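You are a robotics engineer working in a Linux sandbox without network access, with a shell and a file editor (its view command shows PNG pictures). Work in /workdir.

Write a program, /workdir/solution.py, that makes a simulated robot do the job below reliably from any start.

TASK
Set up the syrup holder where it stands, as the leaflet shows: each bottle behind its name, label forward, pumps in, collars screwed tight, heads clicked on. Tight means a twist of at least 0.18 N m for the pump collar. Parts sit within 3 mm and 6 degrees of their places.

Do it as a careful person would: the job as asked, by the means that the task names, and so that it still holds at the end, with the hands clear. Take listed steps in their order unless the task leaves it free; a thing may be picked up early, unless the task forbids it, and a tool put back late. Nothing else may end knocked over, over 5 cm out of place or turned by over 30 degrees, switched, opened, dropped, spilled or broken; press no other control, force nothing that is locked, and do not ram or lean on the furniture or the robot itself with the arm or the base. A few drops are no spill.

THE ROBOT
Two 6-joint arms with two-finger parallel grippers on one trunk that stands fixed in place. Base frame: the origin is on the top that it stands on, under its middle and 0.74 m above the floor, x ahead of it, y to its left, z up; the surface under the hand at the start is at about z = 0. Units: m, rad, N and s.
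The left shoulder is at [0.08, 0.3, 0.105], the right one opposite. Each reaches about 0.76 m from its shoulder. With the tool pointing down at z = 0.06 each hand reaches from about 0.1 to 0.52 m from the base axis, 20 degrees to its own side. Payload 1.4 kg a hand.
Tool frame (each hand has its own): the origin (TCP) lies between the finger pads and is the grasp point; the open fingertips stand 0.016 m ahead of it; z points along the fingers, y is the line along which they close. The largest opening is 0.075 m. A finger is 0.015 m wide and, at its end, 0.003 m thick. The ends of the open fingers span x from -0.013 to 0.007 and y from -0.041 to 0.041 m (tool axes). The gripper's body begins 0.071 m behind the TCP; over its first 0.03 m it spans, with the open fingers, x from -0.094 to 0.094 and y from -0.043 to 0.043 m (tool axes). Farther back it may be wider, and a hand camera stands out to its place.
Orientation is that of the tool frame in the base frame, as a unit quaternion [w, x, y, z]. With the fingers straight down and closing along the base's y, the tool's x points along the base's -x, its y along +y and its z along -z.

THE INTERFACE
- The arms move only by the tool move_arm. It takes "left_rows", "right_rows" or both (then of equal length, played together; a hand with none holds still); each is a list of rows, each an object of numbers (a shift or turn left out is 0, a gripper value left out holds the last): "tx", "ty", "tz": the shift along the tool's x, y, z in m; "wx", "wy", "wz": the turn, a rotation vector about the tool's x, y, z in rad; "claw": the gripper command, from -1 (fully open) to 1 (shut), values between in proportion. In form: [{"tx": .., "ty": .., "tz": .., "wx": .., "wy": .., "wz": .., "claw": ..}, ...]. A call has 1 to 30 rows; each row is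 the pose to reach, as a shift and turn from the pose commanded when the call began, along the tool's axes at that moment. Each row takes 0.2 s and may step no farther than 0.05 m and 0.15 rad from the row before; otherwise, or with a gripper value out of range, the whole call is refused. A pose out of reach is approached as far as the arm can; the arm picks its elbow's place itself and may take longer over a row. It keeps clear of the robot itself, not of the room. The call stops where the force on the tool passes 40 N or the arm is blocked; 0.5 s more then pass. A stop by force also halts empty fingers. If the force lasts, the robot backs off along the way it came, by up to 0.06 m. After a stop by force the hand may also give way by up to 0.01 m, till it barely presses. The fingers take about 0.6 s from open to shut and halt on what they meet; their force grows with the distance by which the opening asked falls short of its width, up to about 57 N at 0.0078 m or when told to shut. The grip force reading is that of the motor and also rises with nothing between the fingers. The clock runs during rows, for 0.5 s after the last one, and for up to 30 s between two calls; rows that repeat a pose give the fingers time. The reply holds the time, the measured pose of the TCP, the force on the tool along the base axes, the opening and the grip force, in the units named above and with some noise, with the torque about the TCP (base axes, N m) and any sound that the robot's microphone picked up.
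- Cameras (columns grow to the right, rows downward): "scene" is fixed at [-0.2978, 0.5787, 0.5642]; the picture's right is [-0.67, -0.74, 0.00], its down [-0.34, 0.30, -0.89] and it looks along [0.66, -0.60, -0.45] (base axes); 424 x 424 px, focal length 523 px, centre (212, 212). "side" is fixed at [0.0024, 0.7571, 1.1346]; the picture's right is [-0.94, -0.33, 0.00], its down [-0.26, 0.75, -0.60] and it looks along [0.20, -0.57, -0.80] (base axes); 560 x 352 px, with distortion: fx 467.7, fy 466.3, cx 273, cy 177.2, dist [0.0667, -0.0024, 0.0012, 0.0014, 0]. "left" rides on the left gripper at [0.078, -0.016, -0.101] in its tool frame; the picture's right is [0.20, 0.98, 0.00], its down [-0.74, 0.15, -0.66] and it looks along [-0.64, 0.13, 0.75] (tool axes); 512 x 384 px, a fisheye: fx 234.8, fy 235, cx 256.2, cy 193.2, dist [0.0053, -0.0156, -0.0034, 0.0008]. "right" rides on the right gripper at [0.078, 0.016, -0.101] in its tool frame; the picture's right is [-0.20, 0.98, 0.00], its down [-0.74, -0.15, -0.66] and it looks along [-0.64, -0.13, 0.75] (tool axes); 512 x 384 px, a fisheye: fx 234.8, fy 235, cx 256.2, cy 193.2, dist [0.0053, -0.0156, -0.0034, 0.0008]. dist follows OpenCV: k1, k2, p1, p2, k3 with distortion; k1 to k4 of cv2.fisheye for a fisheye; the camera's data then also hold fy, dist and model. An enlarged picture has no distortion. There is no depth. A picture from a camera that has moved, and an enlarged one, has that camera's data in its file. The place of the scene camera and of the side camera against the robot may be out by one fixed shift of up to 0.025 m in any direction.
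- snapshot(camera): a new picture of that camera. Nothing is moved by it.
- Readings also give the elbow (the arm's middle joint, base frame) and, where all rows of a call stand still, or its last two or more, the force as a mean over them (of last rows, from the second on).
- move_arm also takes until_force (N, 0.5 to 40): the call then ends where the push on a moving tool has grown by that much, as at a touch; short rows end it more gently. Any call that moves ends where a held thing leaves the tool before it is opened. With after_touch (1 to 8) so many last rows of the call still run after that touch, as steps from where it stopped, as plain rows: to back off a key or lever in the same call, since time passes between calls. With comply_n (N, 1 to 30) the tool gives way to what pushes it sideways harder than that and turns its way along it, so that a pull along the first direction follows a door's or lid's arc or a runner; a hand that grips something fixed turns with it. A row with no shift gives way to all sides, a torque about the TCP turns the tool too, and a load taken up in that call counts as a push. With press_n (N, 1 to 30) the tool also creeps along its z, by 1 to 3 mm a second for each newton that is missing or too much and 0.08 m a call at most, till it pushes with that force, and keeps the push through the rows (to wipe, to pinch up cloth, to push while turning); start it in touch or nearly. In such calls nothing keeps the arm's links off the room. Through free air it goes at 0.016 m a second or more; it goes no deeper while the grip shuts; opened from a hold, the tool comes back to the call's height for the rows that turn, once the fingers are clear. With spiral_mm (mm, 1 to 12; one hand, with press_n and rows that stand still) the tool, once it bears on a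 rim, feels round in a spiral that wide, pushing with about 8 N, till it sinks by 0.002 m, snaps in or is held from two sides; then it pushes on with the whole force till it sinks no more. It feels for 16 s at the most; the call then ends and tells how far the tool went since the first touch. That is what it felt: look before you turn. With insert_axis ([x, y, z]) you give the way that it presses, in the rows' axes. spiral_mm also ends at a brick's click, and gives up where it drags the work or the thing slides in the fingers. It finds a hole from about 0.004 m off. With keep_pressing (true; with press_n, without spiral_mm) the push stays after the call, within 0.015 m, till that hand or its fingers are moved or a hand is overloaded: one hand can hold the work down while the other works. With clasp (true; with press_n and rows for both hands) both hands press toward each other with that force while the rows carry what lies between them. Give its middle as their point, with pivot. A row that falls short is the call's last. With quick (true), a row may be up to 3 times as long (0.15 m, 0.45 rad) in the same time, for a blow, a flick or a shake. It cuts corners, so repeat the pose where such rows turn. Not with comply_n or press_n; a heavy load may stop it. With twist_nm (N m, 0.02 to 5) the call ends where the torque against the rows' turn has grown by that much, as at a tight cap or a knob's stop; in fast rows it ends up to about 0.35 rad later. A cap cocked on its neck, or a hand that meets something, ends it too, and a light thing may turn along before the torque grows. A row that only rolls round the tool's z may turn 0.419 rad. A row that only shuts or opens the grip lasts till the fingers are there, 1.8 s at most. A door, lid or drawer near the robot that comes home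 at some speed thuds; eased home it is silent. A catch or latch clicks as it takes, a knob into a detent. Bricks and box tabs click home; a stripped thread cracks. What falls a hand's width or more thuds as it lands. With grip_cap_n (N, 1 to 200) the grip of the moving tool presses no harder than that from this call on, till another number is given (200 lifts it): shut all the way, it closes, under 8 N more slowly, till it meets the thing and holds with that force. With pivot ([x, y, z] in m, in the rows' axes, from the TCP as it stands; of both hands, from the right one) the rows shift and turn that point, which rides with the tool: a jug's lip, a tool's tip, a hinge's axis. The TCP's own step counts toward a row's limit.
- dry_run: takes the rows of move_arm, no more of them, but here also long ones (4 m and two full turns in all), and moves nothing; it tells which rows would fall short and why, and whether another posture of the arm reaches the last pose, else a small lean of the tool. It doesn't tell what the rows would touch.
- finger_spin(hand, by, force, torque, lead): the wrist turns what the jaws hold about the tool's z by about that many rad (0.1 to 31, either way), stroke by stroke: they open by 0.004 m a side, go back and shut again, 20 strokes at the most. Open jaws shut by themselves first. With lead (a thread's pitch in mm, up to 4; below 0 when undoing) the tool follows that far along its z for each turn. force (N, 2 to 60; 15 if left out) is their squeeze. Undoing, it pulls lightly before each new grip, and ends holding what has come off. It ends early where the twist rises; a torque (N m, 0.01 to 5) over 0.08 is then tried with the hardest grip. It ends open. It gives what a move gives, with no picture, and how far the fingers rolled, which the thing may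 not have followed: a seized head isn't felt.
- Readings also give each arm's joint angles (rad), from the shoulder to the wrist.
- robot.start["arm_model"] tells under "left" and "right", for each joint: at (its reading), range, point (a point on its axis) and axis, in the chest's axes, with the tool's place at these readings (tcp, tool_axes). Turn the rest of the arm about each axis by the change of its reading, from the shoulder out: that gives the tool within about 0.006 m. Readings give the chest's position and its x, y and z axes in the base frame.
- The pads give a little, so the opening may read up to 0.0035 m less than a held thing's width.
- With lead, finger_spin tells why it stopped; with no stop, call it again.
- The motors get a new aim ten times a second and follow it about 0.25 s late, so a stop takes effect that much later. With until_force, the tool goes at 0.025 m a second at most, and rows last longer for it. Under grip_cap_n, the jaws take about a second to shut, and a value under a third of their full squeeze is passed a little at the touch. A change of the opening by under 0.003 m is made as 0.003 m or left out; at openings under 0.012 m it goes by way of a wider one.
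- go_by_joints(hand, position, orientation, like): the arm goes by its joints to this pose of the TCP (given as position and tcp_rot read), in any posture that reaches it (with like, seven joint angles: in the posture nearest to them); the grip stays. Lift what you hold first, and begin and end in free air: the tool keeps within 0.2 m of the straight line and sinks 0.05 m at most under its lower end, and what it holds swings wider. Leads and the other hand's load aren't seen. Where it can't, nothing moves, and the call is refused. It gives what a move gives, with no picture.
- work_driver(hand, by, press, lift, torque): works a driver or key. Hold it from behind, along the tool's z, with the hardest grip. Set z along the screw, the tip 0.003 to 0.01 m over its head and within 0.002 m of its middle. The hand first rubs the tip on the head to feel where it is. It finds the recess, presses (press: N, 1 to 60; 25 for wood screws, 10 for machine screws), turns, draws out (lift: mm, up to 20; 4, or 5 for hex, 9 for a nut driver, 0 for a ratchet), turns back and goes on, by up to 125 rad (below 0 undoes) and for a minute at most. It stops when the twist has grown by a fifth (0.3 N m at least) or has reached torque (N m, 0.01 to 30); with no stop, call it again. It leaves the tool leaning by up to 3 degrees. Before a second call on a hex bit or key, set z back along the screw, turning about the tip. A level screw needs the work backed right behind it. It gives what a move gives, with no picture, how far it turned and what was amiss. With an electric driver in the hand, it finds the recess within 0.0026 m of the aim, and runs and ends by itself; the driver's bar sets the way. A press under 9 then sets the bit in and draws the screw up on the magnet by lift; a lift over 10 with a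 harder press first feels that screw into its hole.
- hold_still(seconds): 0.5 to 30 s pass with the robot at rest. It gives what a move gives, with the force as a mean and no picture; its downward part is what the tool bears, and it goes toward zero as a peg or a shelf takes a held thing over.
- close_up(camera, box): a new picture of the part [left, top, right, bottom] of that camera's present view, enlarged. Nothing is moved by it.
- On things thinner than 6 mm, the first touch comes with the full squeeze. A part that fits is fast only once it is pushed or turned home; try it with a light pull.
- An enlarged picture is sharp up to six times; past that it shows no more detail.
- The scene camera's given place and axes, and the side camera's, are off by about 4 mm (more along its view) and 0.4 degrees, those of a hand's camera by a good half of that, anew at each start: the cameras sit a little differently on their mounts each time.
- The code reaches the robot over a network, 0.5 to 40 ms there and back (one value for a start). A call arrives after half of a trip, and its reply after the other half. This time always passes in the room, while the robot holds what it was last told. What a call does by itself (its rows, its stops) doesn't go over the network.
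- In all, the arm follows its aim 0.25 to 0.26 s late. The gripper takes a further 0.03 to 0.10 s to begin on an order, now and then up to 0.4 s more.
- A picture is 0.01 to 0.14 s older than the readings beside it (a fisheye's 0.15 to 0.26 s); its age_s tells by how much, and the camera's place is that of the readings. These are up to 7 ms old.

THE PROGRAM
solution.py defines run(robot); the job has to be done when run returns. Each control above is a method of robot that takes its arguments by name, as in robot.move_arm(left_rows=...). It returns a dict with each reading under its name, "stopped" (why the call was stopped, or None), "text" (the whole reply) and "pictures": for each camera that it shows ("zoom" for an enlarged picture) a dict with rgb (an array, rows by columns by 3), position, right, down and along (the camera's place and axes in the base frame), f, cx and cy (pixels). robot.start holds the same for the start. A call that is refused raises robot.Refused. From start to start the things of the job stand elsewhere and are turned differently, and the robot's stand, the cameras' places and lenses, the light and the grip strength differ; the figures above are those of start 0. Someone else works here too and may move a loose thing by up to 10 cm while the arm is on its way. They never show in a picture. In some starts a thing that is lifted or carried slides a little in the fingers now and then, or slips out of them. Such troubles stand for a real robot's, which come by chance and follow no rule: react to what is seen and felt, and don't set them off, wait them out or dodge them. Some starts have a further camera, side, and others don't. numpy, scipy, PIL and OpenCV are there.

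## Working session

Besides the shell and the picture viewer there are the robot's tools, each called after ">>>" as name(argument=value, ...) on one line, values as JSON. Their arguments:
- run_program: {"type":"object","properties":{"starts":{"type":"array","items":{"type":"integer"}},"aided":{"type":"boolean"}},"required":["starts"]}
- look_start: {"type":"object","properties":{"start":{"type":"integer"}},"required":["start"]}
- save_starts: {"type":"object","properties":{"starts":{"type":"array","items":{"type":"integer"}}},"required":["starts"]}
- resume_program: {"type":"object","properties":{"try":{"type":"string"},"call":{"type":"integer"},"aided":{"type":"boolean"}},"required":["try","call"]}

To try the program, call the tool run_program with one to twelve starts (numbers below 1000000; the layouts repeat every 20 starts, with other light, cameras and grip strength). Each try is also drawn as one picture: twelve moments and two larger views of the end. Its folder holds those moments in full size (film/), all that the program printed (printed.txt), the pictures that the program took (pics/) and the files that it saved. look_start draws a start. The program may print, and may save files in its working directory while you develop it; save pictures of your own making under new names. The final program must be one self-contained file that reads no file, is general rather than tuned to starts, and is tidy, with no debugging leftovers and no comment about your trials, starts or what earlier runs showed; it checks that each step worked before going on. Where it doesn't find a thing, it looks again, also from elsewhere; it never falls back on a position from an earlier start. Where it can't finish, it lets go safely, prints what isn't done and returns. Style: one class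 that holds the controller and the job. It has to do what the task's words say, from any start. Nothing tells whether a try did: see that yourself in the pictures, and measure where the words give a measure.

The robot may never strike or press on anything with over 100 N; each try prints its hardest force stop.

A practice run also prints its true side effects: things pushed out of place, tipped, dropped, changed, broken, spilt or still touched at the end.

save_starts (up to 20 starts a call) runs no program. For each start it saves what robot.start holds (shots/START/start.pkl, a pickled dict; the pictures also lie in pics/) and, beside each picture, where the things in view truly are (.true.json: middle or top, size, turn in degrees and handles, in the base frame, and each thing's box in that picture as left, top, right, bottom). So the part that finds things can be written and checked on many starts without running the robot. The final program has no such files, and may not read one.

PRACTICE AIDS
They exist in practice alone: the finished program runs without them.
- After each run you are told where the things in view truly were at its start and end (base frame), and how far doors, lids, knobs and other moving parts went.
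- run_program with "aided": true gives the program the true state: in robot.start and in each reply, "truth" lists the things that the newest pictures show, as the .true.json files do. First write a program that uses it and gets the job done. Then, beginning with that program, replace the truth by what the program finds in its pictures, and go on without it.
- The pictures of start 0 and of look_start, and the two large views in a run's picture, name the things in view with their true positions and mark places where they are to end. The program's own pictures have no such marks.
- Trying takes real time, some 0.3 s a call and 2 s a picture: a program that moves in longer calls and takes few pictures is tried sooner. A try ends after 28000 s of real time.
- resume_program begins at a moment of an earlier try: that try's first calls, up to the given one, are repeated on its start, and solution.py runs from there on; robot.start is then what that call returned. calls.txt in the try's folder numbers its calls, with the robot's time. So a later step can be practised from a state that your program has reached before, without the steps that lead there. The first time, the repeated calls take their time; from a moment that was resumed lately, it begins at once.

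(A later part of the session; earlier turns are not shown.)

```bash
cd /workdir/runs/003_start2; ls -R . | head -80; cut -c1-600 printed.txt; cat calls.txt | cut -c1-300
```

```text
.:
calls.txt
film
film.png
pics
printed.txt
solution.py

./film:
00_0s.png
01_0s.png
02_0s.png
03_0s.png
04_0s.png
05_0s.png
06_2s.png
07_2s.png
08_2s.png
09_2s.png
10_2s.png
11_2s.png

./pics:
000_left.json
000_left.png
000_right.json
000_right.png
000_scene.json
000_scene.png
000_side.json
000_side.png
001_zoom.json
001_zoom.png
002_zoom.json
002_zoom.png
003_zoom.json
003_zoom.png
004_zoom.json
004_zoom.png
005_zoom.json
005_zoom.png
006_zoom.json
006_zoom.png
007_zoom.json
007_zoom.png
010_right.json
010_right.png
011_left.json
011_left.png
/workdir/runs/003_start2 ['.link', 'solution.py', 'printed.txt', 'pics'] 3.13.15 (main, Aug  5 2026, 12:25:43) [GCC 15.3.0] 2
['Refused', '_answer', '_n', 'start']
dict_keys(['stopped', 'text', 't', 'left_position', 'left_tcp_rot', 'left_contact_force', 'left_torque', 'left_gripper_width', 'left_grip_force', 'left_joint angles', 'left_elbow', 'right_position', 'right_tcp_rot', 'right_contact_force', 'right_torque', 'right_gripper_width', 'right_grip_force', 'right_joint angles', 'right_elbow', 'chest position', 'chest axes', 'truth', 'pictures', 'arm_model'])
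[{'name': 'vanilla syrup bottle', 'centre': [0.42, 0.102, 0.073], 'size': [0.052, 0.052, 0.13], 'yaw': -90.0, 'tilt': 0, 'foot_top_z': [0.008, 0.138]}, {'name': 'syrup pump', 'centre': [0.425, -0.062, 0.094], 'size': [0.027, 0.027, 0.162], 'yaw': -90.0, 'tilt': 0, 'foot_top_z': [0.013, 0.175]}, {'name': 'caramel syrup bottle', 'centre': [0.42, 0.014, 0.073], 'size': [0.052, 0.052, 0.13], 'yaw': -90.0, 'tilt': 0, 'foot_top_z': [0.008, 0.138]}, {'name': 'syrup pump', 'centre': [0.425, -0.127, 0.094], 'size': [0.027, 0.027, 0.162], 'yaw': -90.0, 'tilt': 0, 'foot_top_z': [0.013, 0.175]}, {'name': 
{'position': array([-0.2068, -0.9274,  0.5359]), 'right': array([ 0.7895, -0.6138,  0.    ]), 'down': array([-0.2306, -0.2966, -0.9267]), 'along': array([ 0.5688,  0.7316, -0.3757]), 'f': 973.0, 'cx': -104.8, 'cy': 179.6, 'age_s': 0.02, 'rgb': (424, 424, 3)}
{'position': array([-0.2068, -0.9274,  0.5359]), 'right': array([ 0.7895, -0.6138,  0.    ]), 'down': array([-0.2306, -0.2966, -0.9267]), 'along': array([ 0.5688,  0.7316, -0.3757]), 'f': 2363.0, 'cx': -472.5, 'cy': 405.8, 'age_s': 0.027, 'rgb': (424, 424, 3)}
{'position': array([-0.2068, -0.9274,  0.5359]), 'right': array([ 0.7895, -0.6138,  0.    ]), 'down': array([-0.2306, -0.2966, -0.9267]), 'along': array([ 0.5688,  0.7316, -0.3757]), 'f': 2235.3, 'cx': -790.7, 'cy': 297.9, 'age_s': 0.024, 'rgb': (424, 424, 3)}
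{'position': array([-0.2068, -0.9274,  0.5359]), 'right': array([ 0.7895, -0.6138,  0.    ]), 'down': array([-0.2306, -0.2966, -0.9267]), 'along': array([ 0.5688,  0.7316, -0.3757]), 'f': 2363.0, 'cx': -381.6, 'cy': 42.4, 'age_s': 0.031, 'rgb': (424, 424, 3)}
{'position': array([-0.2068, -0.9274,  0.5359]), 'right': array([ 0.7895, -0.6138,  0.    ]), 'down': array([-0.2306, -0.2966, -0.9267]), 'along': array([ 0.5688,  0.7316, -0.3757]), 'f': 1858.6, 'cx': -586.0, 'cy': -61.9, 'age_s': 0.028, 'rgb': (424, 424, 3)}
4.76 times; it has an f, cx and cy of its own
dict_keys(['stopped', 'text', '4.76 times; it has an f, cx and cy of its own', 'truth', 'pictures'])
{'position': array([0.3215, 0.2805, 0.2142]), 'right': array([-2.016e-01,  9.795e-01,  4.000e-04]), 'down': array([0.7548, 0.155 , 0.6375]), 'along': array([ 0.6243,  0.1289, -0.7704]), 'f': 922.0, 'cx': 328.2, 'cy': 401.8, 'age_s': 0.218, 'rgb': (512, 512, 3)}
{'position': array([0.3215, 0.2805, 0.2142]), 'right': array([-2.016e-01,  9.795e-01,  4.000e-04]), 'down': array([0.7548, 0.155 , 0.6375]), 'along': array([ 0.6243,  0.1289, -0.7704]), 'f': 119.4, 'cx': 255.8, 'cy': 255.8, 'age_s': 0.215, 'rgb': (512, 512, 3)}
t: 1.2
left_position: [0.3787, 0.2966, 0.1489]
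left_tcp_rot: [-0.014, 0.001, 1.0, -0.003]
left_contact_force: [4.3, 0.9, 1.0]
left_torque: [-0.01, 0.01, 0.0]
left_gripper_width: 0.075
left_grip_force: 0.1
left_joint angles: [0.007, 0.389, 0.0, 1.269, 1.511, 1.566, 0.005]
left_elbow: [0.18, 0.299, 0.3491]
right_position: [0.382, -0.297, 0.1471]
right_tcp_rot: [-0.022, -0.009, 1.0, 0.003]
right_contact_force: [0.4, 0.4, -0.9]
right_torque: [-0.01, -0.08, 0.03]
right_gripper_width: 0.075
right_grip_force: 0.1
right_joint angles: [0.007, 0.417, 0.0, 1.237, 1.529, 1.564, -0.01]
right_elbow: [0.1872, -0.2988, 0.346]
right hand out of reach, approached as far as the arm can: row 2 (row 2: joint 4 at its end (1 is at the shoulder); short by 0.012 m and 0.0 rad)
left joints allow a turn about the tool's z of: [2.094, -2.094]
right joints allow a turn about the tool's z of: [2.094, -2.094]
chest position: [0.0001, 0.0001, 0.1049]
chest axes: [[1.0, 0.0, 0.0], [0.0, 1.0, 0.0], [0.0, 0.0, 1.0]]
dict_keys(['stopped', 'text', 't', 'left_position', 'left_tcp_rot', 'left_contact_force', 'left_torque', 'left_gripper_width', 'left_grip_force', 'left_joint angles', 'left_elbow', 'right_position', 'right_tcp_rot', 'right_contact_force', 'right_torque', 'right_gripper_width', 'right_grip_force', 'right_joint angles', 'right_elbow', 'right hand out of reach, approached as far as the arm can', "left joints allow a turn about the tool's z of", "right joints allow a turn about the tool's z of", 'chest position', 'chest axes', 'truth', 'pictures']) dict_keys([])
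t: 1.9
left_position: [0.3789, 0.2967, 0.1487]
left_tcp_rot: [-0.014, 0.001, 1.0, -0.003]
left_contact_force: [0.3, 0.1, -1.3]
left_torque: [-0.02, 0.0, 0.02]
left_gripper_width: 0.075
left_grip_force: 0.0
left_joint angles: [0.007, 0.389, 0.0, 1.269, 1.511, 1.566, 0.005]
left_elbow: [0.18, 0.299, 0.3491]
right_position: [0.3821, -0.2969, 0.1474]
right_tcp_rot: [-0.021, -0.009, 1.0, 0.003]
right_contact_force: [2.6, 0.1, 0.1]
right_torque: [0.02, -0.01, 0.02]
right_gripper_width: 0.075
right_grip_force: 0.1
right_joint angles: [0.007, 0.415, 0.0, 1.239, 1.529, 1.564, -0.01]
right_elbow: [0.1869, -0.2991, 0.3469]
right hand out of reach, approached as far as the arm can: row 1 (row 1: joint 4 at its end (1 is at the shoulder); short by 0.0 m and 0.105 rad)
right joints allow a turn about the tool's z of: [2.094, -2.094]
chest position: [0.0001, 0.0001, 0.1049]
chest axes: [[1.0, 0.0, 0.0], [0.0, 1.0, 0.0], [0.0, 0.0, 1.0]]
dict_keys(['stopped', 'text', 't', 'left_position', 'left_tcp_rot', 'left_contact_force', 'left_torque', 'left_gripper_width', 'left_grip_force', 'left_joint angles', 'left_elbow', 'right_position', 'right_tcp_rot', 'right_contact_force', 'right_torque', 'right_gripper_width', 'right_grip_force', 'right_joint angles', 'right_elbow', 'right hand out of reach, approached as far as the arm can', "right joints allow a turn about the tool's z of", 'chest position', 'chest axes', 'truth', 'pictures']) dict_keys([])
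taken
dict_keys(['stopped', 'text', 'taken', 'truth', 'pictures']) dict_keys(['right'])
{'stopped': None, 'text': 'right hand would fall short: row 1, 2, 3 (row 1: joint 4 at its end (1 is at the shoulder); short by 0.099 m and 0.0 rad; no clear posture reaches the last pose from here)', 'right hand would fall short': 'row 1, 2, 3 (row 1: joint 4 at its end (1 is at the shoulder); short by 0.099 m and 0.0 rad; no clear posture reaches the last pose from here)', 'truth': [{'name': 'vanilla syrup bottle', 'centre': [0.42, 0.102, 0.073], 'size': [0.052, 0.052, 0.13], 'yaw': -90.0, 'tilt': 0, 'foot_top_z': [0.008, 0.138]}, {'name': 'syrup pump', 'centre': [0.425, -0.062, 0.094], 'siz
1 0.1 s close_up
2 0.1 s close_up
3 0.1 s close_up
4 0.2 s close_up
5 0.2 s close_up
6 0.2 s close_up
7 0.3 s close_up
8 1.2 s move_arm
9 1.9 s move_arm
10 2.0 s snapshot
11 2.0 s snapshot
12 2.0 s dry_run
```

View /workdir/runs/003_start2/film.png

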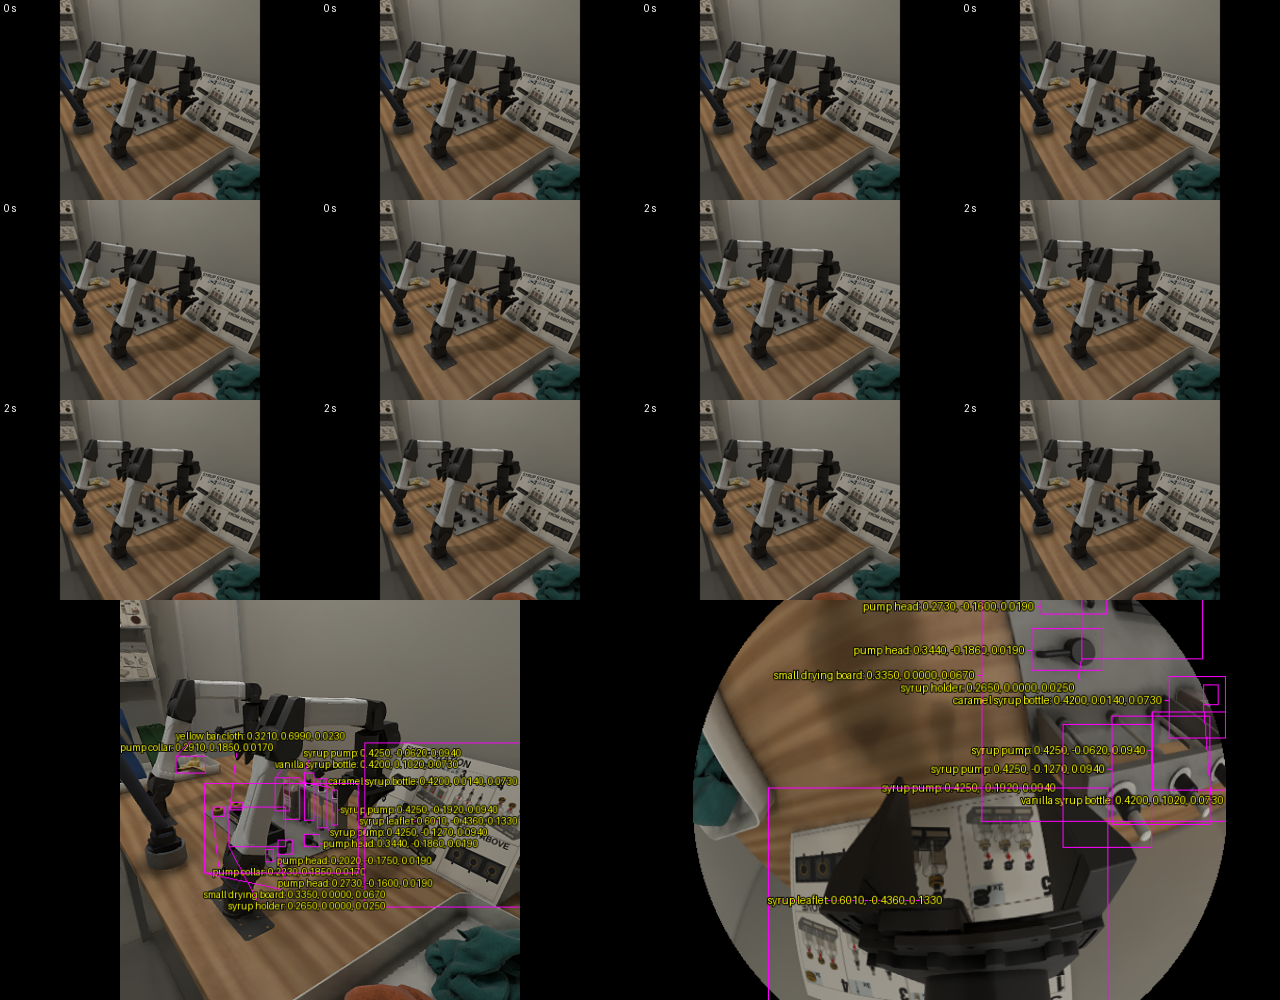

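```bash
cd /workdir; cat > mont.py <<'EOF'
import sys
from PIL import Image, ImageDraw
def mont(files,out,cols=3,scale=1.0,label=True):
    ims=[Image.open(f).convert('RGB') for f in files]
    ims=[im.resize((int(im.width*scale),int(im.height*scale)),Image.LANCZOS) for im in ims]
    w=max(i.width for i in ims);h=max(i.height for i in ims)
    rows=(len(ims)+cols-1)//cols
    W=Image.new('RGB',(w*cols,h*rows))
    d=ImageDraw.Draw(W)
    for i,im in enumerate(ims):
        W.paste(im,((i%cols)*w,(i//cols)*h))
        if label: d.text(((i%cols)*w+2,(i//cols)*h+2),files[i].split('/')[-1],fill=(255,255,0))
    W.save(out)
if __name__=='__main__':
    mont(sys.argv[4:],sys.argv[1],int(sys.argv[2]),float(sys.argv[3]))
EOF
python3 mont.py pics/m.png 3 1.3 runs/003_start2/pics/00[1-6]_zoom.png
```

```text
(no output)
```

View /workdir/pics/m.png

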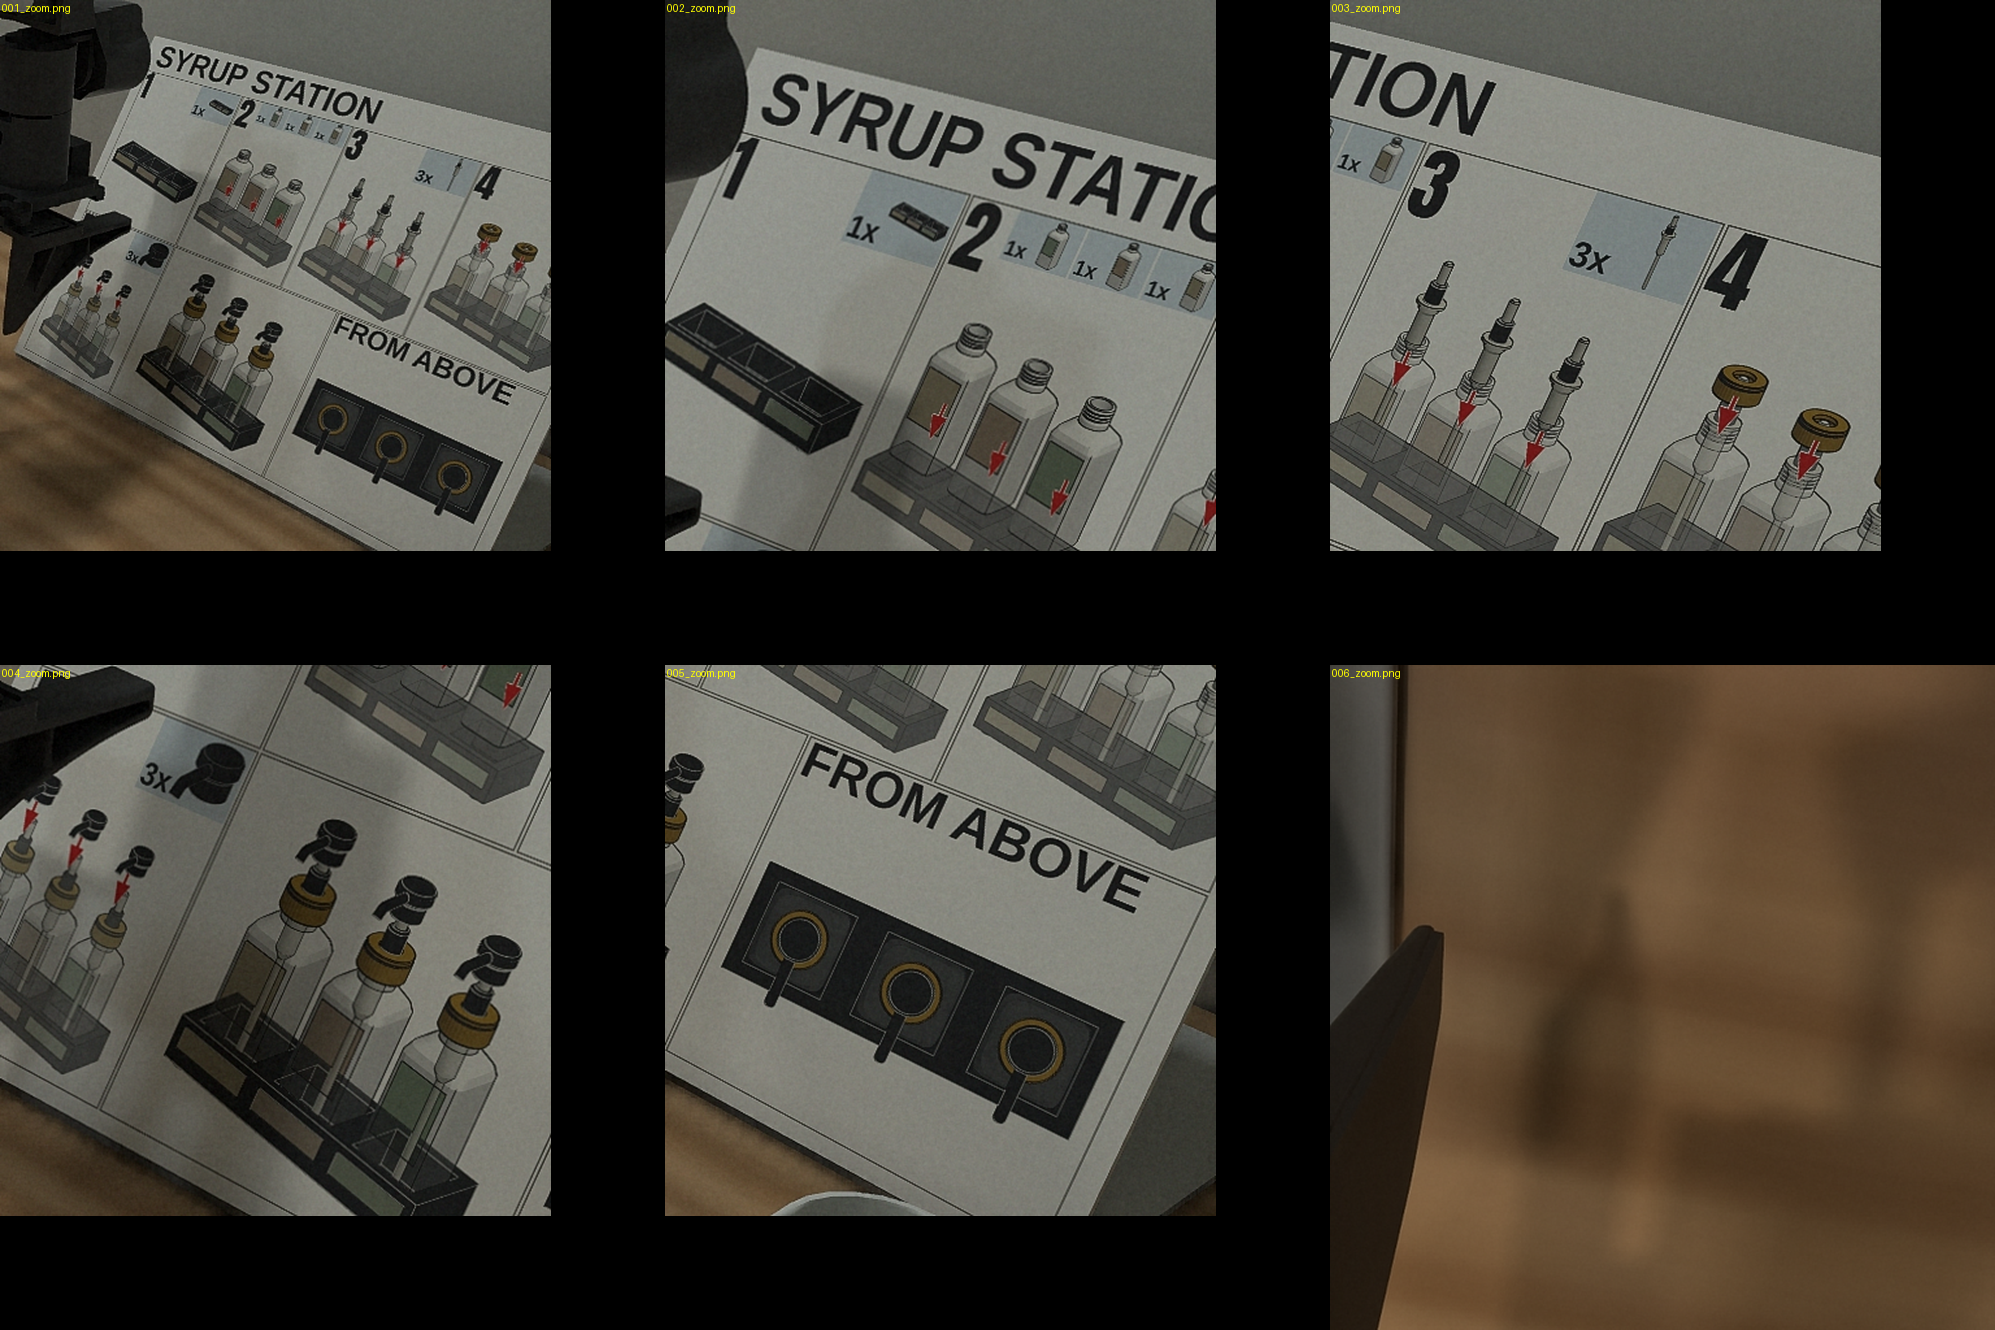

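```bash
mkdir -p /workdir/dev; cd /workdir/dev; cat > kin.py <<'EOF'
import numpy as np, pickle
from scipy.spatial.transform import Rotation as Rot
def rv(v): return Rot.from_rotvec(v).as_matrix()
def T_(R,p):
    T=np.eye(4);T[:3,:3]=R;T[:3,3]=p;return T
IDX=[0,1,3,4,5,6]
class Arm:
    def __init__(s,m,chest=(0,0,0.105)):
        s.at=np.array(m['at'])[IDX]; s.rng=np.array(m['range'])[IDX]
        s.pt=np.array(m['point'])[IDX]+chest; s.ax=np.array(m['axis'])[IDX]
        s.ax/=np.linalg.norm(s.ax,axis=1)[:,None]
        R=np.array(m['tool_axes']).T; u,_,v=np.linalg.svd(R)
        s.T0=T_(u@v,np.array(m['tcp'])+chest)
    def fk(s,q,jac=False):
        T=np.eye(4);P=[];A=[]
        for i in range(6):
            P.append(T[:3,:3]@s.pt[i]+T[:3,3]);A.append(T[:3,:3]@s.ax[i])
            a=s.ax[i];K=np.array([[0,-a[2],a[1]],[a[2],0,-a[0]],[-a[1],a[0],0]]);d=q[i]-s.at[i]
            R=np.eye(3)+np.sin(d)*K+(1-np.cos(d))*K@K
            T=T@T_(R,s.pt[i]-R@s.pt[i])
        T=T@s.T0
        if not jac: return T
        P=np.array(P);A=np.array(A)
        return T,np.vstack([np.cross(A,T[:3,3]-P).T,A.T]),P
    def ik(s,T,q0=None):
        q=(s.at if q0 is None else q0).copy()
        for it in range(60):
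            F,J,_=s.fk(q,True)
            e=np.r_[T[:3,3]-F[:3,3],0.2*Rot.from_matrix(T[:3,:3]@F[:3,:3].T).as_rotvec()]
            if np.linalg.norm(e)<1e-5: return q,0
            J[3:]*=0.2
            d=np.linalg.solve(J.T@J+1e-5*np.eye(6),J.T@e)
            q=q+d/max(1,np.abs(d).max()/0.4)
        return q,np.linalg.norm(e)
    def margin(s,q): return np.minimum(q-s.rng[:,0],s.rng[:,1]-q)
DOWN=np.diag([-1.,1,-1])
def ori(az=0,tilt=0,roll=0):
    """tool z leaning by tilt toward azimuth az, then rolled (ccw seen from above)"""
    return rv([0,0,np.radians(az)])@rv([0,-np.radians(tilt),0])@rv([0,0,np.radians(roll)])@DOWN
if __name__=='__main__':
    st=pickle.load(open('../shots/2/start.pkl','rb'))
    L=Arm(st['arm_model']['left']);R=Arm(st['arm_model']['right'])
    print(L.fk(np.array([0.007, 0.389, 1.269, 1.511, 1.566, 0.005]))[:3,3])
    for roll in (0,90):
      print('roll',roll,'min..max tilt for r (rows), z (cols)')
      zs=[.1,.13,.15,.17,.19,.21,.25,.29,.33]
      print('    ',zs)
      for r in [.15,.2,.25,.3,.35,.4,.45,.5,.55,.6]:
        row=[]
        for z in zs:
            ok=[]
            for t in range(-10,100,2):
                q,e=L.ik(T_(ori(0,t,roll),[0.06+r,0.3,z]))
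                if e<1e-4 and L.margin(q).min()>0.03: ok.append(t)
            row.append(f'{min(ok)}..{max(ok)}' if ok else '-')
        print(r,row)
EOF
time python3 kin.py
```

```text
[0.37887536 0.29674968 0.14871706]
roll 0 min..max tilt for r (rows), z (cols)
     [0.1, 0.13, 0.15, 0.17, 0.19, 0.21, 0.25, 0.29, 0.33]
0.15 ['-10..58', '-10..62', '-4..66', '4..68', '12..72', '18..76', '30..84', '38..92', '46..98']
0.2 ['-10..70', '-10..74', '-6..76', '0..80', '6..82', '12..86', '22..94', '32..98', '42..98']
0.25 ['-10..76', '-10..84', '-4..88', '0..94', '6..98', '10..98', '20..98', '30..98', '38..98']
0.3 ['-10..80', '-6..86', '-2..90', '2..94', '8..98', '12..98', '20..98', '28..98', '36..98']
0.35 ['-6..92', '0..96', '2..98', '6..98', '10..98', '14..98', '22..98', '30..98', '38..98']
0.4 ['0..92', '4..98', '8..98', '12..98', '14..98', '18..98', '26..98', '32..98', '40..98']
0.45 ['8..94', '12..98', '14..98', '18..98', '20..98', '24..98', '30..98', '38..98', '46..98']
0.5 ['16..98', '20..98', '22..98', '26..98', '28..98', '32..98', '38..98', '46..98', '54..98']
0.55 ['28..98', '30..98', '34..98', '36..98', '38..98', '42..98', '48..98', '54..98', '60..98']
0.6 ['38..98', '42..98', '44..98', '46..98', '48..98', '50..98', '56..98', '62..98', '68..98']
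roll 90 min..max tilt for r (rows), z (cols)
     [0.1, 0.13, 0.15, 0.17, 0.19, 0.21, 0.25, 0.29, 0.33]
0.15 ['-10..88', '-6..64', '2..62', '10..60', '16..58', '22..56', '36..52', '-', '-']
0.2 ['-10..68', '-10..72', '-4..74', '2..78', '8..80', '14..84', '24..92', '32..98', '40..98']
0.25 ['-10..66', '-10..74', '-4..78', '0..82', '6..88', '10..92', '20..98', '28..98', '36..98']
0.3 ['-10..70', '-8..76', '-4..82', '0..86', '6..90', '10..96', '18..98', '26..98', '32..98']
0.35 ['-10..84', '-4..90', '0..92', '4..96', '6..98', '10..98', '18..98', '26..98', '32..98']
0.4 ['-4..86', '0..90', '4..94', '6..96', '10..98', '14..98', '20..98', '26..98', '34..98']
0.45 ['2..88', '6..92', '8..96', '12..98', '14..98', '18..98', '24..98', '30..98', '38..98']
0.5 ['8..92', '12..96', '14..98', '18..98', '20..98', '22..98', '30..98', '36..98', '42..98']
0.55 ['18..98', '20..98', '24..98', '26..98', '28..98', '32..98', '38..98', '44..98', '50..98']
0.6 ['28..98', '32..98', '34..98', '36..98', '38..98', '40..98', '46..98', '52..98', '60..98']
real	1m52.267s
user	1m51.306s
sys	0m0.273s
```

```bash
cd /workdir/dev; cat > lab.py <<'EOF'
import numpy as np, pickle, time, os
from scipy.spatial.transform import Rotation as Rot
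from kin import *
np.set_printoptions(precision=4,suppress=True,linewidth=170)
BASE={'left':np.array([0.06,0.3]),'right':np.array([0.06,-0.3])}
def inv(T):
    R=T[:3,:3].T; return T_(R,-R@T[:3,3])
def rlog(R): return Rot.from_matrix(R).as_rotvec()
def azim(h,p): return np.degrees(np.arctan2(p[1]-BASE[h][1],p[0]-BASE[h][0]))
def radial(h,p,tilt,roll=0,daz=0): return T_(ori(azim(h,p)+daz,tilt,roll),p)
class Lab:
    def __init__(s,robot):
        s.r=robot; s.last=dict(robot.start); s.log=[]; s.n=0
        m=robot.start.get('arm_model') or pickle.load(open('/workdir/shots/2/start.pkl','rb'))['arm_model']
        s.arm={h:Arm(m[h]) for h in BASE}
        s.t0=time.time()
    def call(s,name,**k):
        t=time.time()
        r=getattr(s.r,name)(**k); s.n+=1
        s.last.update({a:b for a,b in r.items()})
        s.log.append((s.n,name,k,{a:b for a,b in s.last.items() if a not in('pictures','arm_model')},{c:{a:b for a,b in p.items() if a!='rgb'} for c,p in r['pictures'].items()},time.time()-t))
        extra=[l for l in r['text'].split('\n') if not l.startswith(('t:','left_','right_','chest','left joints','right joints','truth','taken')) and 'times; it' not in l]
        if extra or r['stopped']: print('   !',s.n,name,r['stopped'],extra)
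        return r
    def save(s): pickle.dump(s.log,open('log.pkl','wb')); print('real time',time.time()-s.t0)
    def pose(s,h):
        q=s.last[h+'_tcp_rot']; return T_(Rot.from_quat([q[1],q[2],q[3],q[0]]).as_matrix(),s.last[h+'_position'])
    def q(s,h): return np.array(s.last[h+'_joint angles'])[IDX]
    def row(s,D,claw=None):
        w=rlog(D[:3,:3]); r=dict(zip(('tx','ty','tz','wx','wy','wz'),map(float,np.r_[D[:3,3],w])))
        if claw is not None: r['claw']=float(claw)
        return r
    def path(s,h,way,step=0.03,turn=0.12,claw=None,hold=0,**k):
        M=s.pose(h); P=[]; A=M
        for B in way:
            w=rlog(B[:3,:3]@A[:3,:3].T); d=B[:3,3]-A[:3,3]
            n=max(1,int(np.ceil(max(np.linalg.norm(d)/step,np.linalg.norm(w)/turn))))
            P+=[T_(rv(w*i/n)@A[:3,:3],A[:3,3]+d*i/n) for i in range(1,n+1)]; A=B
        P+=[P[-1]]*hold
        while P:
            c,P=P[:30],P[30:]
            r=s.call('move_arm',**{h+'_rows':[s.row(inv(M)@T,claw) for T in c]},**k); M=c[-1]
            if r['stopped']: break
        return r
    def err(s,h,T):
        M=s.pose(h); return np.r_[(T[:3,3]-M[:3,3])*1000,np.degrees(rlog(T[:3,:3]@M[:3,:3].T))]
    def go(s,h,*way,fix=1,**k):
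        s.path(h,way,**k)
        for i in range(fix):
            s.path(h,way[-1:])
        print(s.n,h,'at',s.pose(h)[:3,3],'err',np.round(s.err(h,way[-1]),1),'q',s.q(h),'F',s.last[h+'_contact_force'])
    def grip(s,h,w,n=3,**k):
        r=s.call('move_arm',**{h+'_rows':[{'claw':float(np.clip(1-2*w/0.075,-1,1))}]*n},**k)
        print(s.n,'grip',h,r[h+'_gripper_width'],r[h+'_grip_force']); return r
    def snap(s,c):
        p=s.call('snapshot',camera=c)['pictures'][c]; s.__dict__.setdefault('cams',{})[c]=p; return p
    def zoom(s,c,box): return s.call('close_up',camera=c,box=[int(round(b)) for b in box])['pictures']['zoom']
    def zoom_at(s,c,P,half):
        p=s.__dict__.get('cams',{}).get(c) or s.r.start['pictures'][c]
        u=project(p,np.array([P]))[0]; H,W=p['rgb'].shape[:2]
        u=np.clip(u,half,[W-half,H-half])
        return s.zoom(c,[u[0]-half,u[1]-half,u[0]+half,u[1]+half])
    def truth(s,name=''):
        return [t for t in s.last.get('truth',[]) if name in t['name']]
    def show(s,name=''):
        for t in s.truth(name): print('    ',t['name'],t['centre'],t.get('yaw'),t.get('tilt'),t.get('foot_top_z'),{k:v for k,v in t.items() if k not in('name','centre','yaw','tilt','foot_top_z','size','box')})
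def camT(p): 
    R=np.array([p['right'],p['down'],p['along']]).T; u,_,v=np.linalg.svd(R); return T_(u@v,p['position'])
def project(p,P,T=None):
    T=camT(p) if T is None else T
    X=(np.asarray(P)-T[:3,3])@T[:3,:3]; fy=p.get('fy',p['f'])
    if p.get('model')=='fisheye':
        r=np.hypot(X[:,0],X[:,1])+1e-12; th=np.arctan2(r,X[:,2]); k=p['dist']
        g=th*(1+k[0]*th**2+k[1]*th**4+k[2]*th**6+k[3]*th**8)/r; x,y=X[:,0]*g,X[:,1]*g
    else:
        x,y=X[:,0]/X[:,2],X[:,1]/X[:,2]
        if p.get('model')=='radial':
            k=p['dist']; r2=x*x+y*y; g=1+k[0]*r2+k[1]*r2**2+k[4]*r2**3
            x,y=x*g+2*k[2]*x*y+k[3]*(r2+2*x*x),y*g+k[2]*(r2+2*y*y)+2*k[3]*x*y
    return np.c_[p['f']*x+p['cx'],fy*y+p['cy']]
EOF
cd ..; cat > solution.py <<'EOF'
import sys; sys.path.insert(0,'/workdir/dev')
from lab import *
def run(robot):
    s=Lab(robot)
    for h,y in (('left',0.297),('right',-0.297)):
        s.go(h,T_(ori(0,5),[0.38,y,0.145]),T_(ori(0,30),[0.33,y,0.22]),fix=0)
    # stiction
    h='left'
    for ax in ('tx','ty','tz'):
        p0=s.pose(h)
        out=[]
        for d in [1]*8+[-1]*12+[1]*4:
            s.call('move_arm',left_rows=[{ax:0.001*d}])
            out.append((inv(p0)@s.pose(h))[:3,3]*1000)
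        print(ax); print(np.round(np.array(out).T,1))
    views=[([0.25,0.15,0.2],12,-20),([0.27,0.03,0.2],15,0),([0.24,0.08,0.12],0,30),([0.2,0.02,0.12],10,45)]
    for p,t,da in views:
        s.go(h,radial(h,p,t,roll=da))
        s.snap(h)
        s.zoom_at(h,[0.265,0,0.03],130)
    s.go(h,radial(h,[0.33,0.15,0.2],20))
    s.snap(h)
    s.zoom_at(h,[0.42,0.102,0.1],70)
    s.zoom_at(h,[0.42,0.102,0.125],40)
    s.zoom_at(h,[0.353,0.185,0.02],40)
    s.go(h,radial(h,[0.3,0.25,0.2],20),radial(h,[0.3,0.25,0.08],20))
    s.snap(h)
    s.zoom_at(h,[0.353,0.185,0.02],40)
    s.zoom_at(h,[0.42,0.19,0.08],90)
    s.go(h,radial(h,[0.27,0.1,0.22],30))
    h='right'
    s.go(h,radial(h,[0.33,-0.2,0.2],25))
    s.snap(h)
    s.zoom_at(h,[0.425,-0.192,0.1],100)
    s.zoom_at(h,[0.425,-0.192,0.15],40)
    s.zoom_at(h,[0.344,-0.186,0.02],50)
    s.go(h,radial(h,[0.25,-0.12,0.2],60))
    s.snap(h)
    s.snap('left')
    s.zoom_at('left',[0.25,-0.14,0.2],100)
    s.zoom_at('scene',[0.25,-0.14,0.2],50)
    s.zoom_at('side',[0.25,-0.14,0.2],60)
    s.save()
EOF
```

```text
(no output)
```

>>> run_program(starts=[2])

```text
start 2: the program ran to its end; ended at 80 s after 116 calls; force stops 0; side effects: none; picture: runs/004_start2/film.png
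truly, at the start (base frame, m): vanilla syrup bottle middle [0.42, 0.102, 0.073], turned -90.0 degrees; syrup pump middle [0.425, -0.062, 0.094], turned -90.0 degrees; caramel syrup bottle middle [0.42, 0.014, 0.073], turned -90.0 degrees; syrup pump middle [0.425, -0.127, 0.094], turned -90.0 degrees; mint syrup bottle middle [0.42, 0.19, 0.073], turned -90.0 degrees; syrup pump middle [0.425, -0.192, 0.094], turned -90.0 degrees; pump collar middle [0.223, 0.185, 0.017], turned 90.0 degrees; pump head middle [0.202, -0.175, 0.019], turned 0.0 degrees; pump collar middle [0.291, 0.185, 0.017], turned 90.0 degrees; pump head middle [0.273, -0.16, 0.019], turned 115.0 degrees; pump collar middle [0.353, 0.185, 0.017], turned 90.0 degrees; pump head middle [0.344, -0.186, 0.019], turned 0.0 degrees; syrup leaflet middle [0.601, -0.436, 0.133], turned -91.0 degrees; small drying board middle [0.335, 0.0, 0.067], turned -90.0 degrees; syrup holder middle [0.265, 0.0, 0.025], turned -90.0 degrees; yellow bar cloth middle [0.321, 0.699, 0.023], its own corners [[0.331, 0.802, 0.012], [0.331, 0.694, 0.005], [0.335, 0.575, 0.038], [0.234, 0.734, 0.005]], 33% lying open
truly, at the end (base frame, m): vanilla syrup bottle middle [0.42, 0.102, 0.073], turned -90.0 degrees; syrup pump middle [0.425, -0.062, 0.094], turned -90.0 degrees; caramel syrup bottle middle [0.42, 0.014, 0.073], turned -90.0 degrees; syrup pump middle [0.425, -0.127, 0.094], turned -90.0 degrees; mint syrup bottle middle [0.42, 0.19, 0.073], turned -90.0 degrees; syrup pump middle [0.425, -0.192, 0.094], turned -90.0 degrees; pump collar middle [0.223, 0.185, 0.017], turned 90.0 degrees; pump head middle [0.202, -0.175, 0.019], turned 0.0 degrees; pump collar middle [0.291, 0.185, 0.017], turned 90.0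 degrees; pump head middle [0.273, -0.16, 0.019], turned 115.0 degrees; pump collar middle [0.353, 0.185, 0.017], turned 90.0 degrees; pump head middle [0.344, -0.186, 0.019], turned 0.0 degrees; syrup holder middle [0.265, 0.0, 0.025], turned -90.0 degrees; small drying board middle [0.335, 0.0, 0.067], turned -90.0 degrees
7, 2.7, 4.1]
2 right at [ 0.3296 -0.2973  0.2203] err [ 0.4  0.3 -0.3 -0.   0.3  0.1] q [ 0.012 -0.265  1.71   1.169  1.578  0.012] F [1.6, 0.0, 0.7]
tx
[[ 1.7  2.   3.8  3.9  5.9  6.3  7.8  7.8  7.9  7.9  7.5  5.4  4.   3.1  1.   0.3 -0.6 -1.1 -2.8 -3.6 -3.5 -2.5 -2.5 -0.6]
 [-0.7 -0.5 -0.  -0.  -0.3 -0.6  0.4 -0.1 -0.4 -0.4 -0.   0.5  0.1  0.7  0.7  0.2  0.  -0.5 -0.3 -0.8 -0.7 -0.7 -0.7 -0.2]
 [ 0.1  0.   0.5  0.4  0.5  0.1  0.1 -0.2 -0.1 -0.1 -0.  -0.4  0.2  0.3 -0.3 -0.2 -0.  -0.2 -0.  -0.1 -0.3 -0.2 -0.1 -0. ]]
ty
[[-0.   1.   0.8  0.9  0.7  0.7  0.6  0.8  0.9  0.9  0.8  0.8  0.7  0.5  0.5  0.7  0.6  0.5  0.8  0.5  0.4  0.4  0.5  0.7]
 [ 0.4  0.9  2.8  4.1  5.2  5.2  6.7  7.6  6.4  6.   4.9  4.9  4.   2.5  2.6  1.5  0.  -2.  -2.6 -4.  -2.7 -2.6 -1.7 -0.8]
 [-0.1  0.6  0.7  0.8  0.8  0.8  0.6  1.   0.9  0.8  0.8  0.8  0.6  0.7  0.7  0.6  0.6  0.6  0.7  0.6  0.7  0.7  0.5  0.5]]
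tz
[[-0.3 -0.1  0.2 -0.2  0.4 -0.3 -0.9 -0.8  0.1  0.   0.2  0.3  0.7  0.9 -0.2  0.4  0.7  1.1  1.  -0.4 -0.4 -0.3  0.1 -0.3]
 [ 0.5  0.3  0.8  0.3  0.9  0.6  0.8  0.7  0.7  0.7  0.7  1.1  0.7  0.8  0.8 -0.1  0.9  0.8  1.1  1.   1.   1.   1.   0.9]
 [ 0.4  0.5  2.1  2.3  3.6  4.   4.7  4.6  5.4  5.3  5.1  5.   4.3  3.6  2.1  0.8  0.8 -0.1 -2.1 -3.6 -3.5 -3.1 -2.2 -2. ]]
76 left at [0.2503 0.1496 0.1996] err [-0.3  0.4  0.4 -0.1  0.  -0.1] q [ 0.73  -0.101  1.607  1.428  1.585 -0.29 ] F [-4.6, 3.6, -5.9]
80 left at [0.2698 0.0287 0.1996] err [ 0.2  1.3  0.4 -0.1 -0.2 -0.2] q [0.911 0.251 1.227 1.405 1.571 0.007] F [3.3, -3.8, 3.4]
84 left at [0.2395 0.0789 0.1202] err [ 0.5  1.1 -0.2 -0.1  0.2  0.2] q [0.822 0.194 1.632 1.314 1.574 0.459] F [6.7, -5.3, 2.0]
88 left at [0.2002 0.0205 0.1198] err [-0.2 -0.5  0.2  0.2 -0.  -0.2] q [1.005 0.115 1.717 1.133 1.552 0.689] F [0.3, -1.7, 0.7]
92 left at [0.3299 0.1499 0.2   ] err [0.1 0.1 0.  0.3 0.1 0. ] q [ 0.506  0.019  1.503  1.265  1.567 -0.002] F [-1.5, 1.5, -2.2]
98 left at [0.3005 0.2505 0.08  ] err [-0.5 -0.5  0.  -0.3 -0.3  0.1] q [ 0.204 -0.241  2.213  0.826  1.573 -0.003] F [0.0, -1.1, 1.3]
103 left at [0.2691 0.099  0.2202] err [ 0.9  1.  -0.2  0.1 -0.   0.2] q [ 0.764 -0.188  1.653  1.154  1.569  0.   ] F [0.8, -1.0, 1.7]
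105 right at [ 0.3307 -0.1989  0.1999] err [-0.7 -1.1  0.1  0.   0.1 -0.1] q [ 0.36  -0.136  1.669  1.171  1.573  0.002] F [2.0, 0.1, 2.4]
111 right at [ 0.2493 -0.1199  0.1994] err [ 0.7 -0.1  0.6  0.2  0.3 -0. ] q [ 0.768 -0.792  2.332  0.553  1.581  0.   ] F [0.3, -0.8, 1.3]
real time 85.43148398399353
```

```bash
cd /workdir; ls runs/004_start2/pics/*.png | xargs -n1 basename | tr '\n' ' '; head -3 runs/004_start2/printed.txt; python3 mont.py pics/m.png 4 1.0 $(ls runs/004_start2/pics/*.png | tail -n +5 | head -12); python3 mont.py pics/m2.png 4 1.0 $(ls runs/004_start2/pics/*.png | tail -n +17) runs/003_start2/pics/007_zoom.png
```

```text
000_left.png 000_right.png 000_scene.png 000_side.png 088_left.png 089_zoom.png 092_left.png 093_zoom.png 097_left.png 098_zoom.png 101_left.png 102_zoom.png 105_left.png 106_zoom.png 107_zoom.png 108_zoom.png 112_left.png 113_zoom.png 114_zoom.png 120_right.png 121_zoom.png 122_zoom.png 123_zoom.png 126_right.png 127_left.png 128_zoom.png 129_zoom.png 130_zoom.png 1 left at [0.3302 0.2968 0.2212] err [-0.2  0.2 -1.2 -0.3 -0.3  0.1] q [ 0.016 -0.253  1.693  1.182  1.581  0.01 ] F [2.7, 2.7, 4.1]
2 right at [ 0.3296 -0.2973  0.2203] err [ 0.4  0.3 -0.3 -0.   0.3  0.1] q [ 0.012 -0.265  1.71   1.169  1.578  0.012] F [1.6, 0.0, 0.7]
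tx
```

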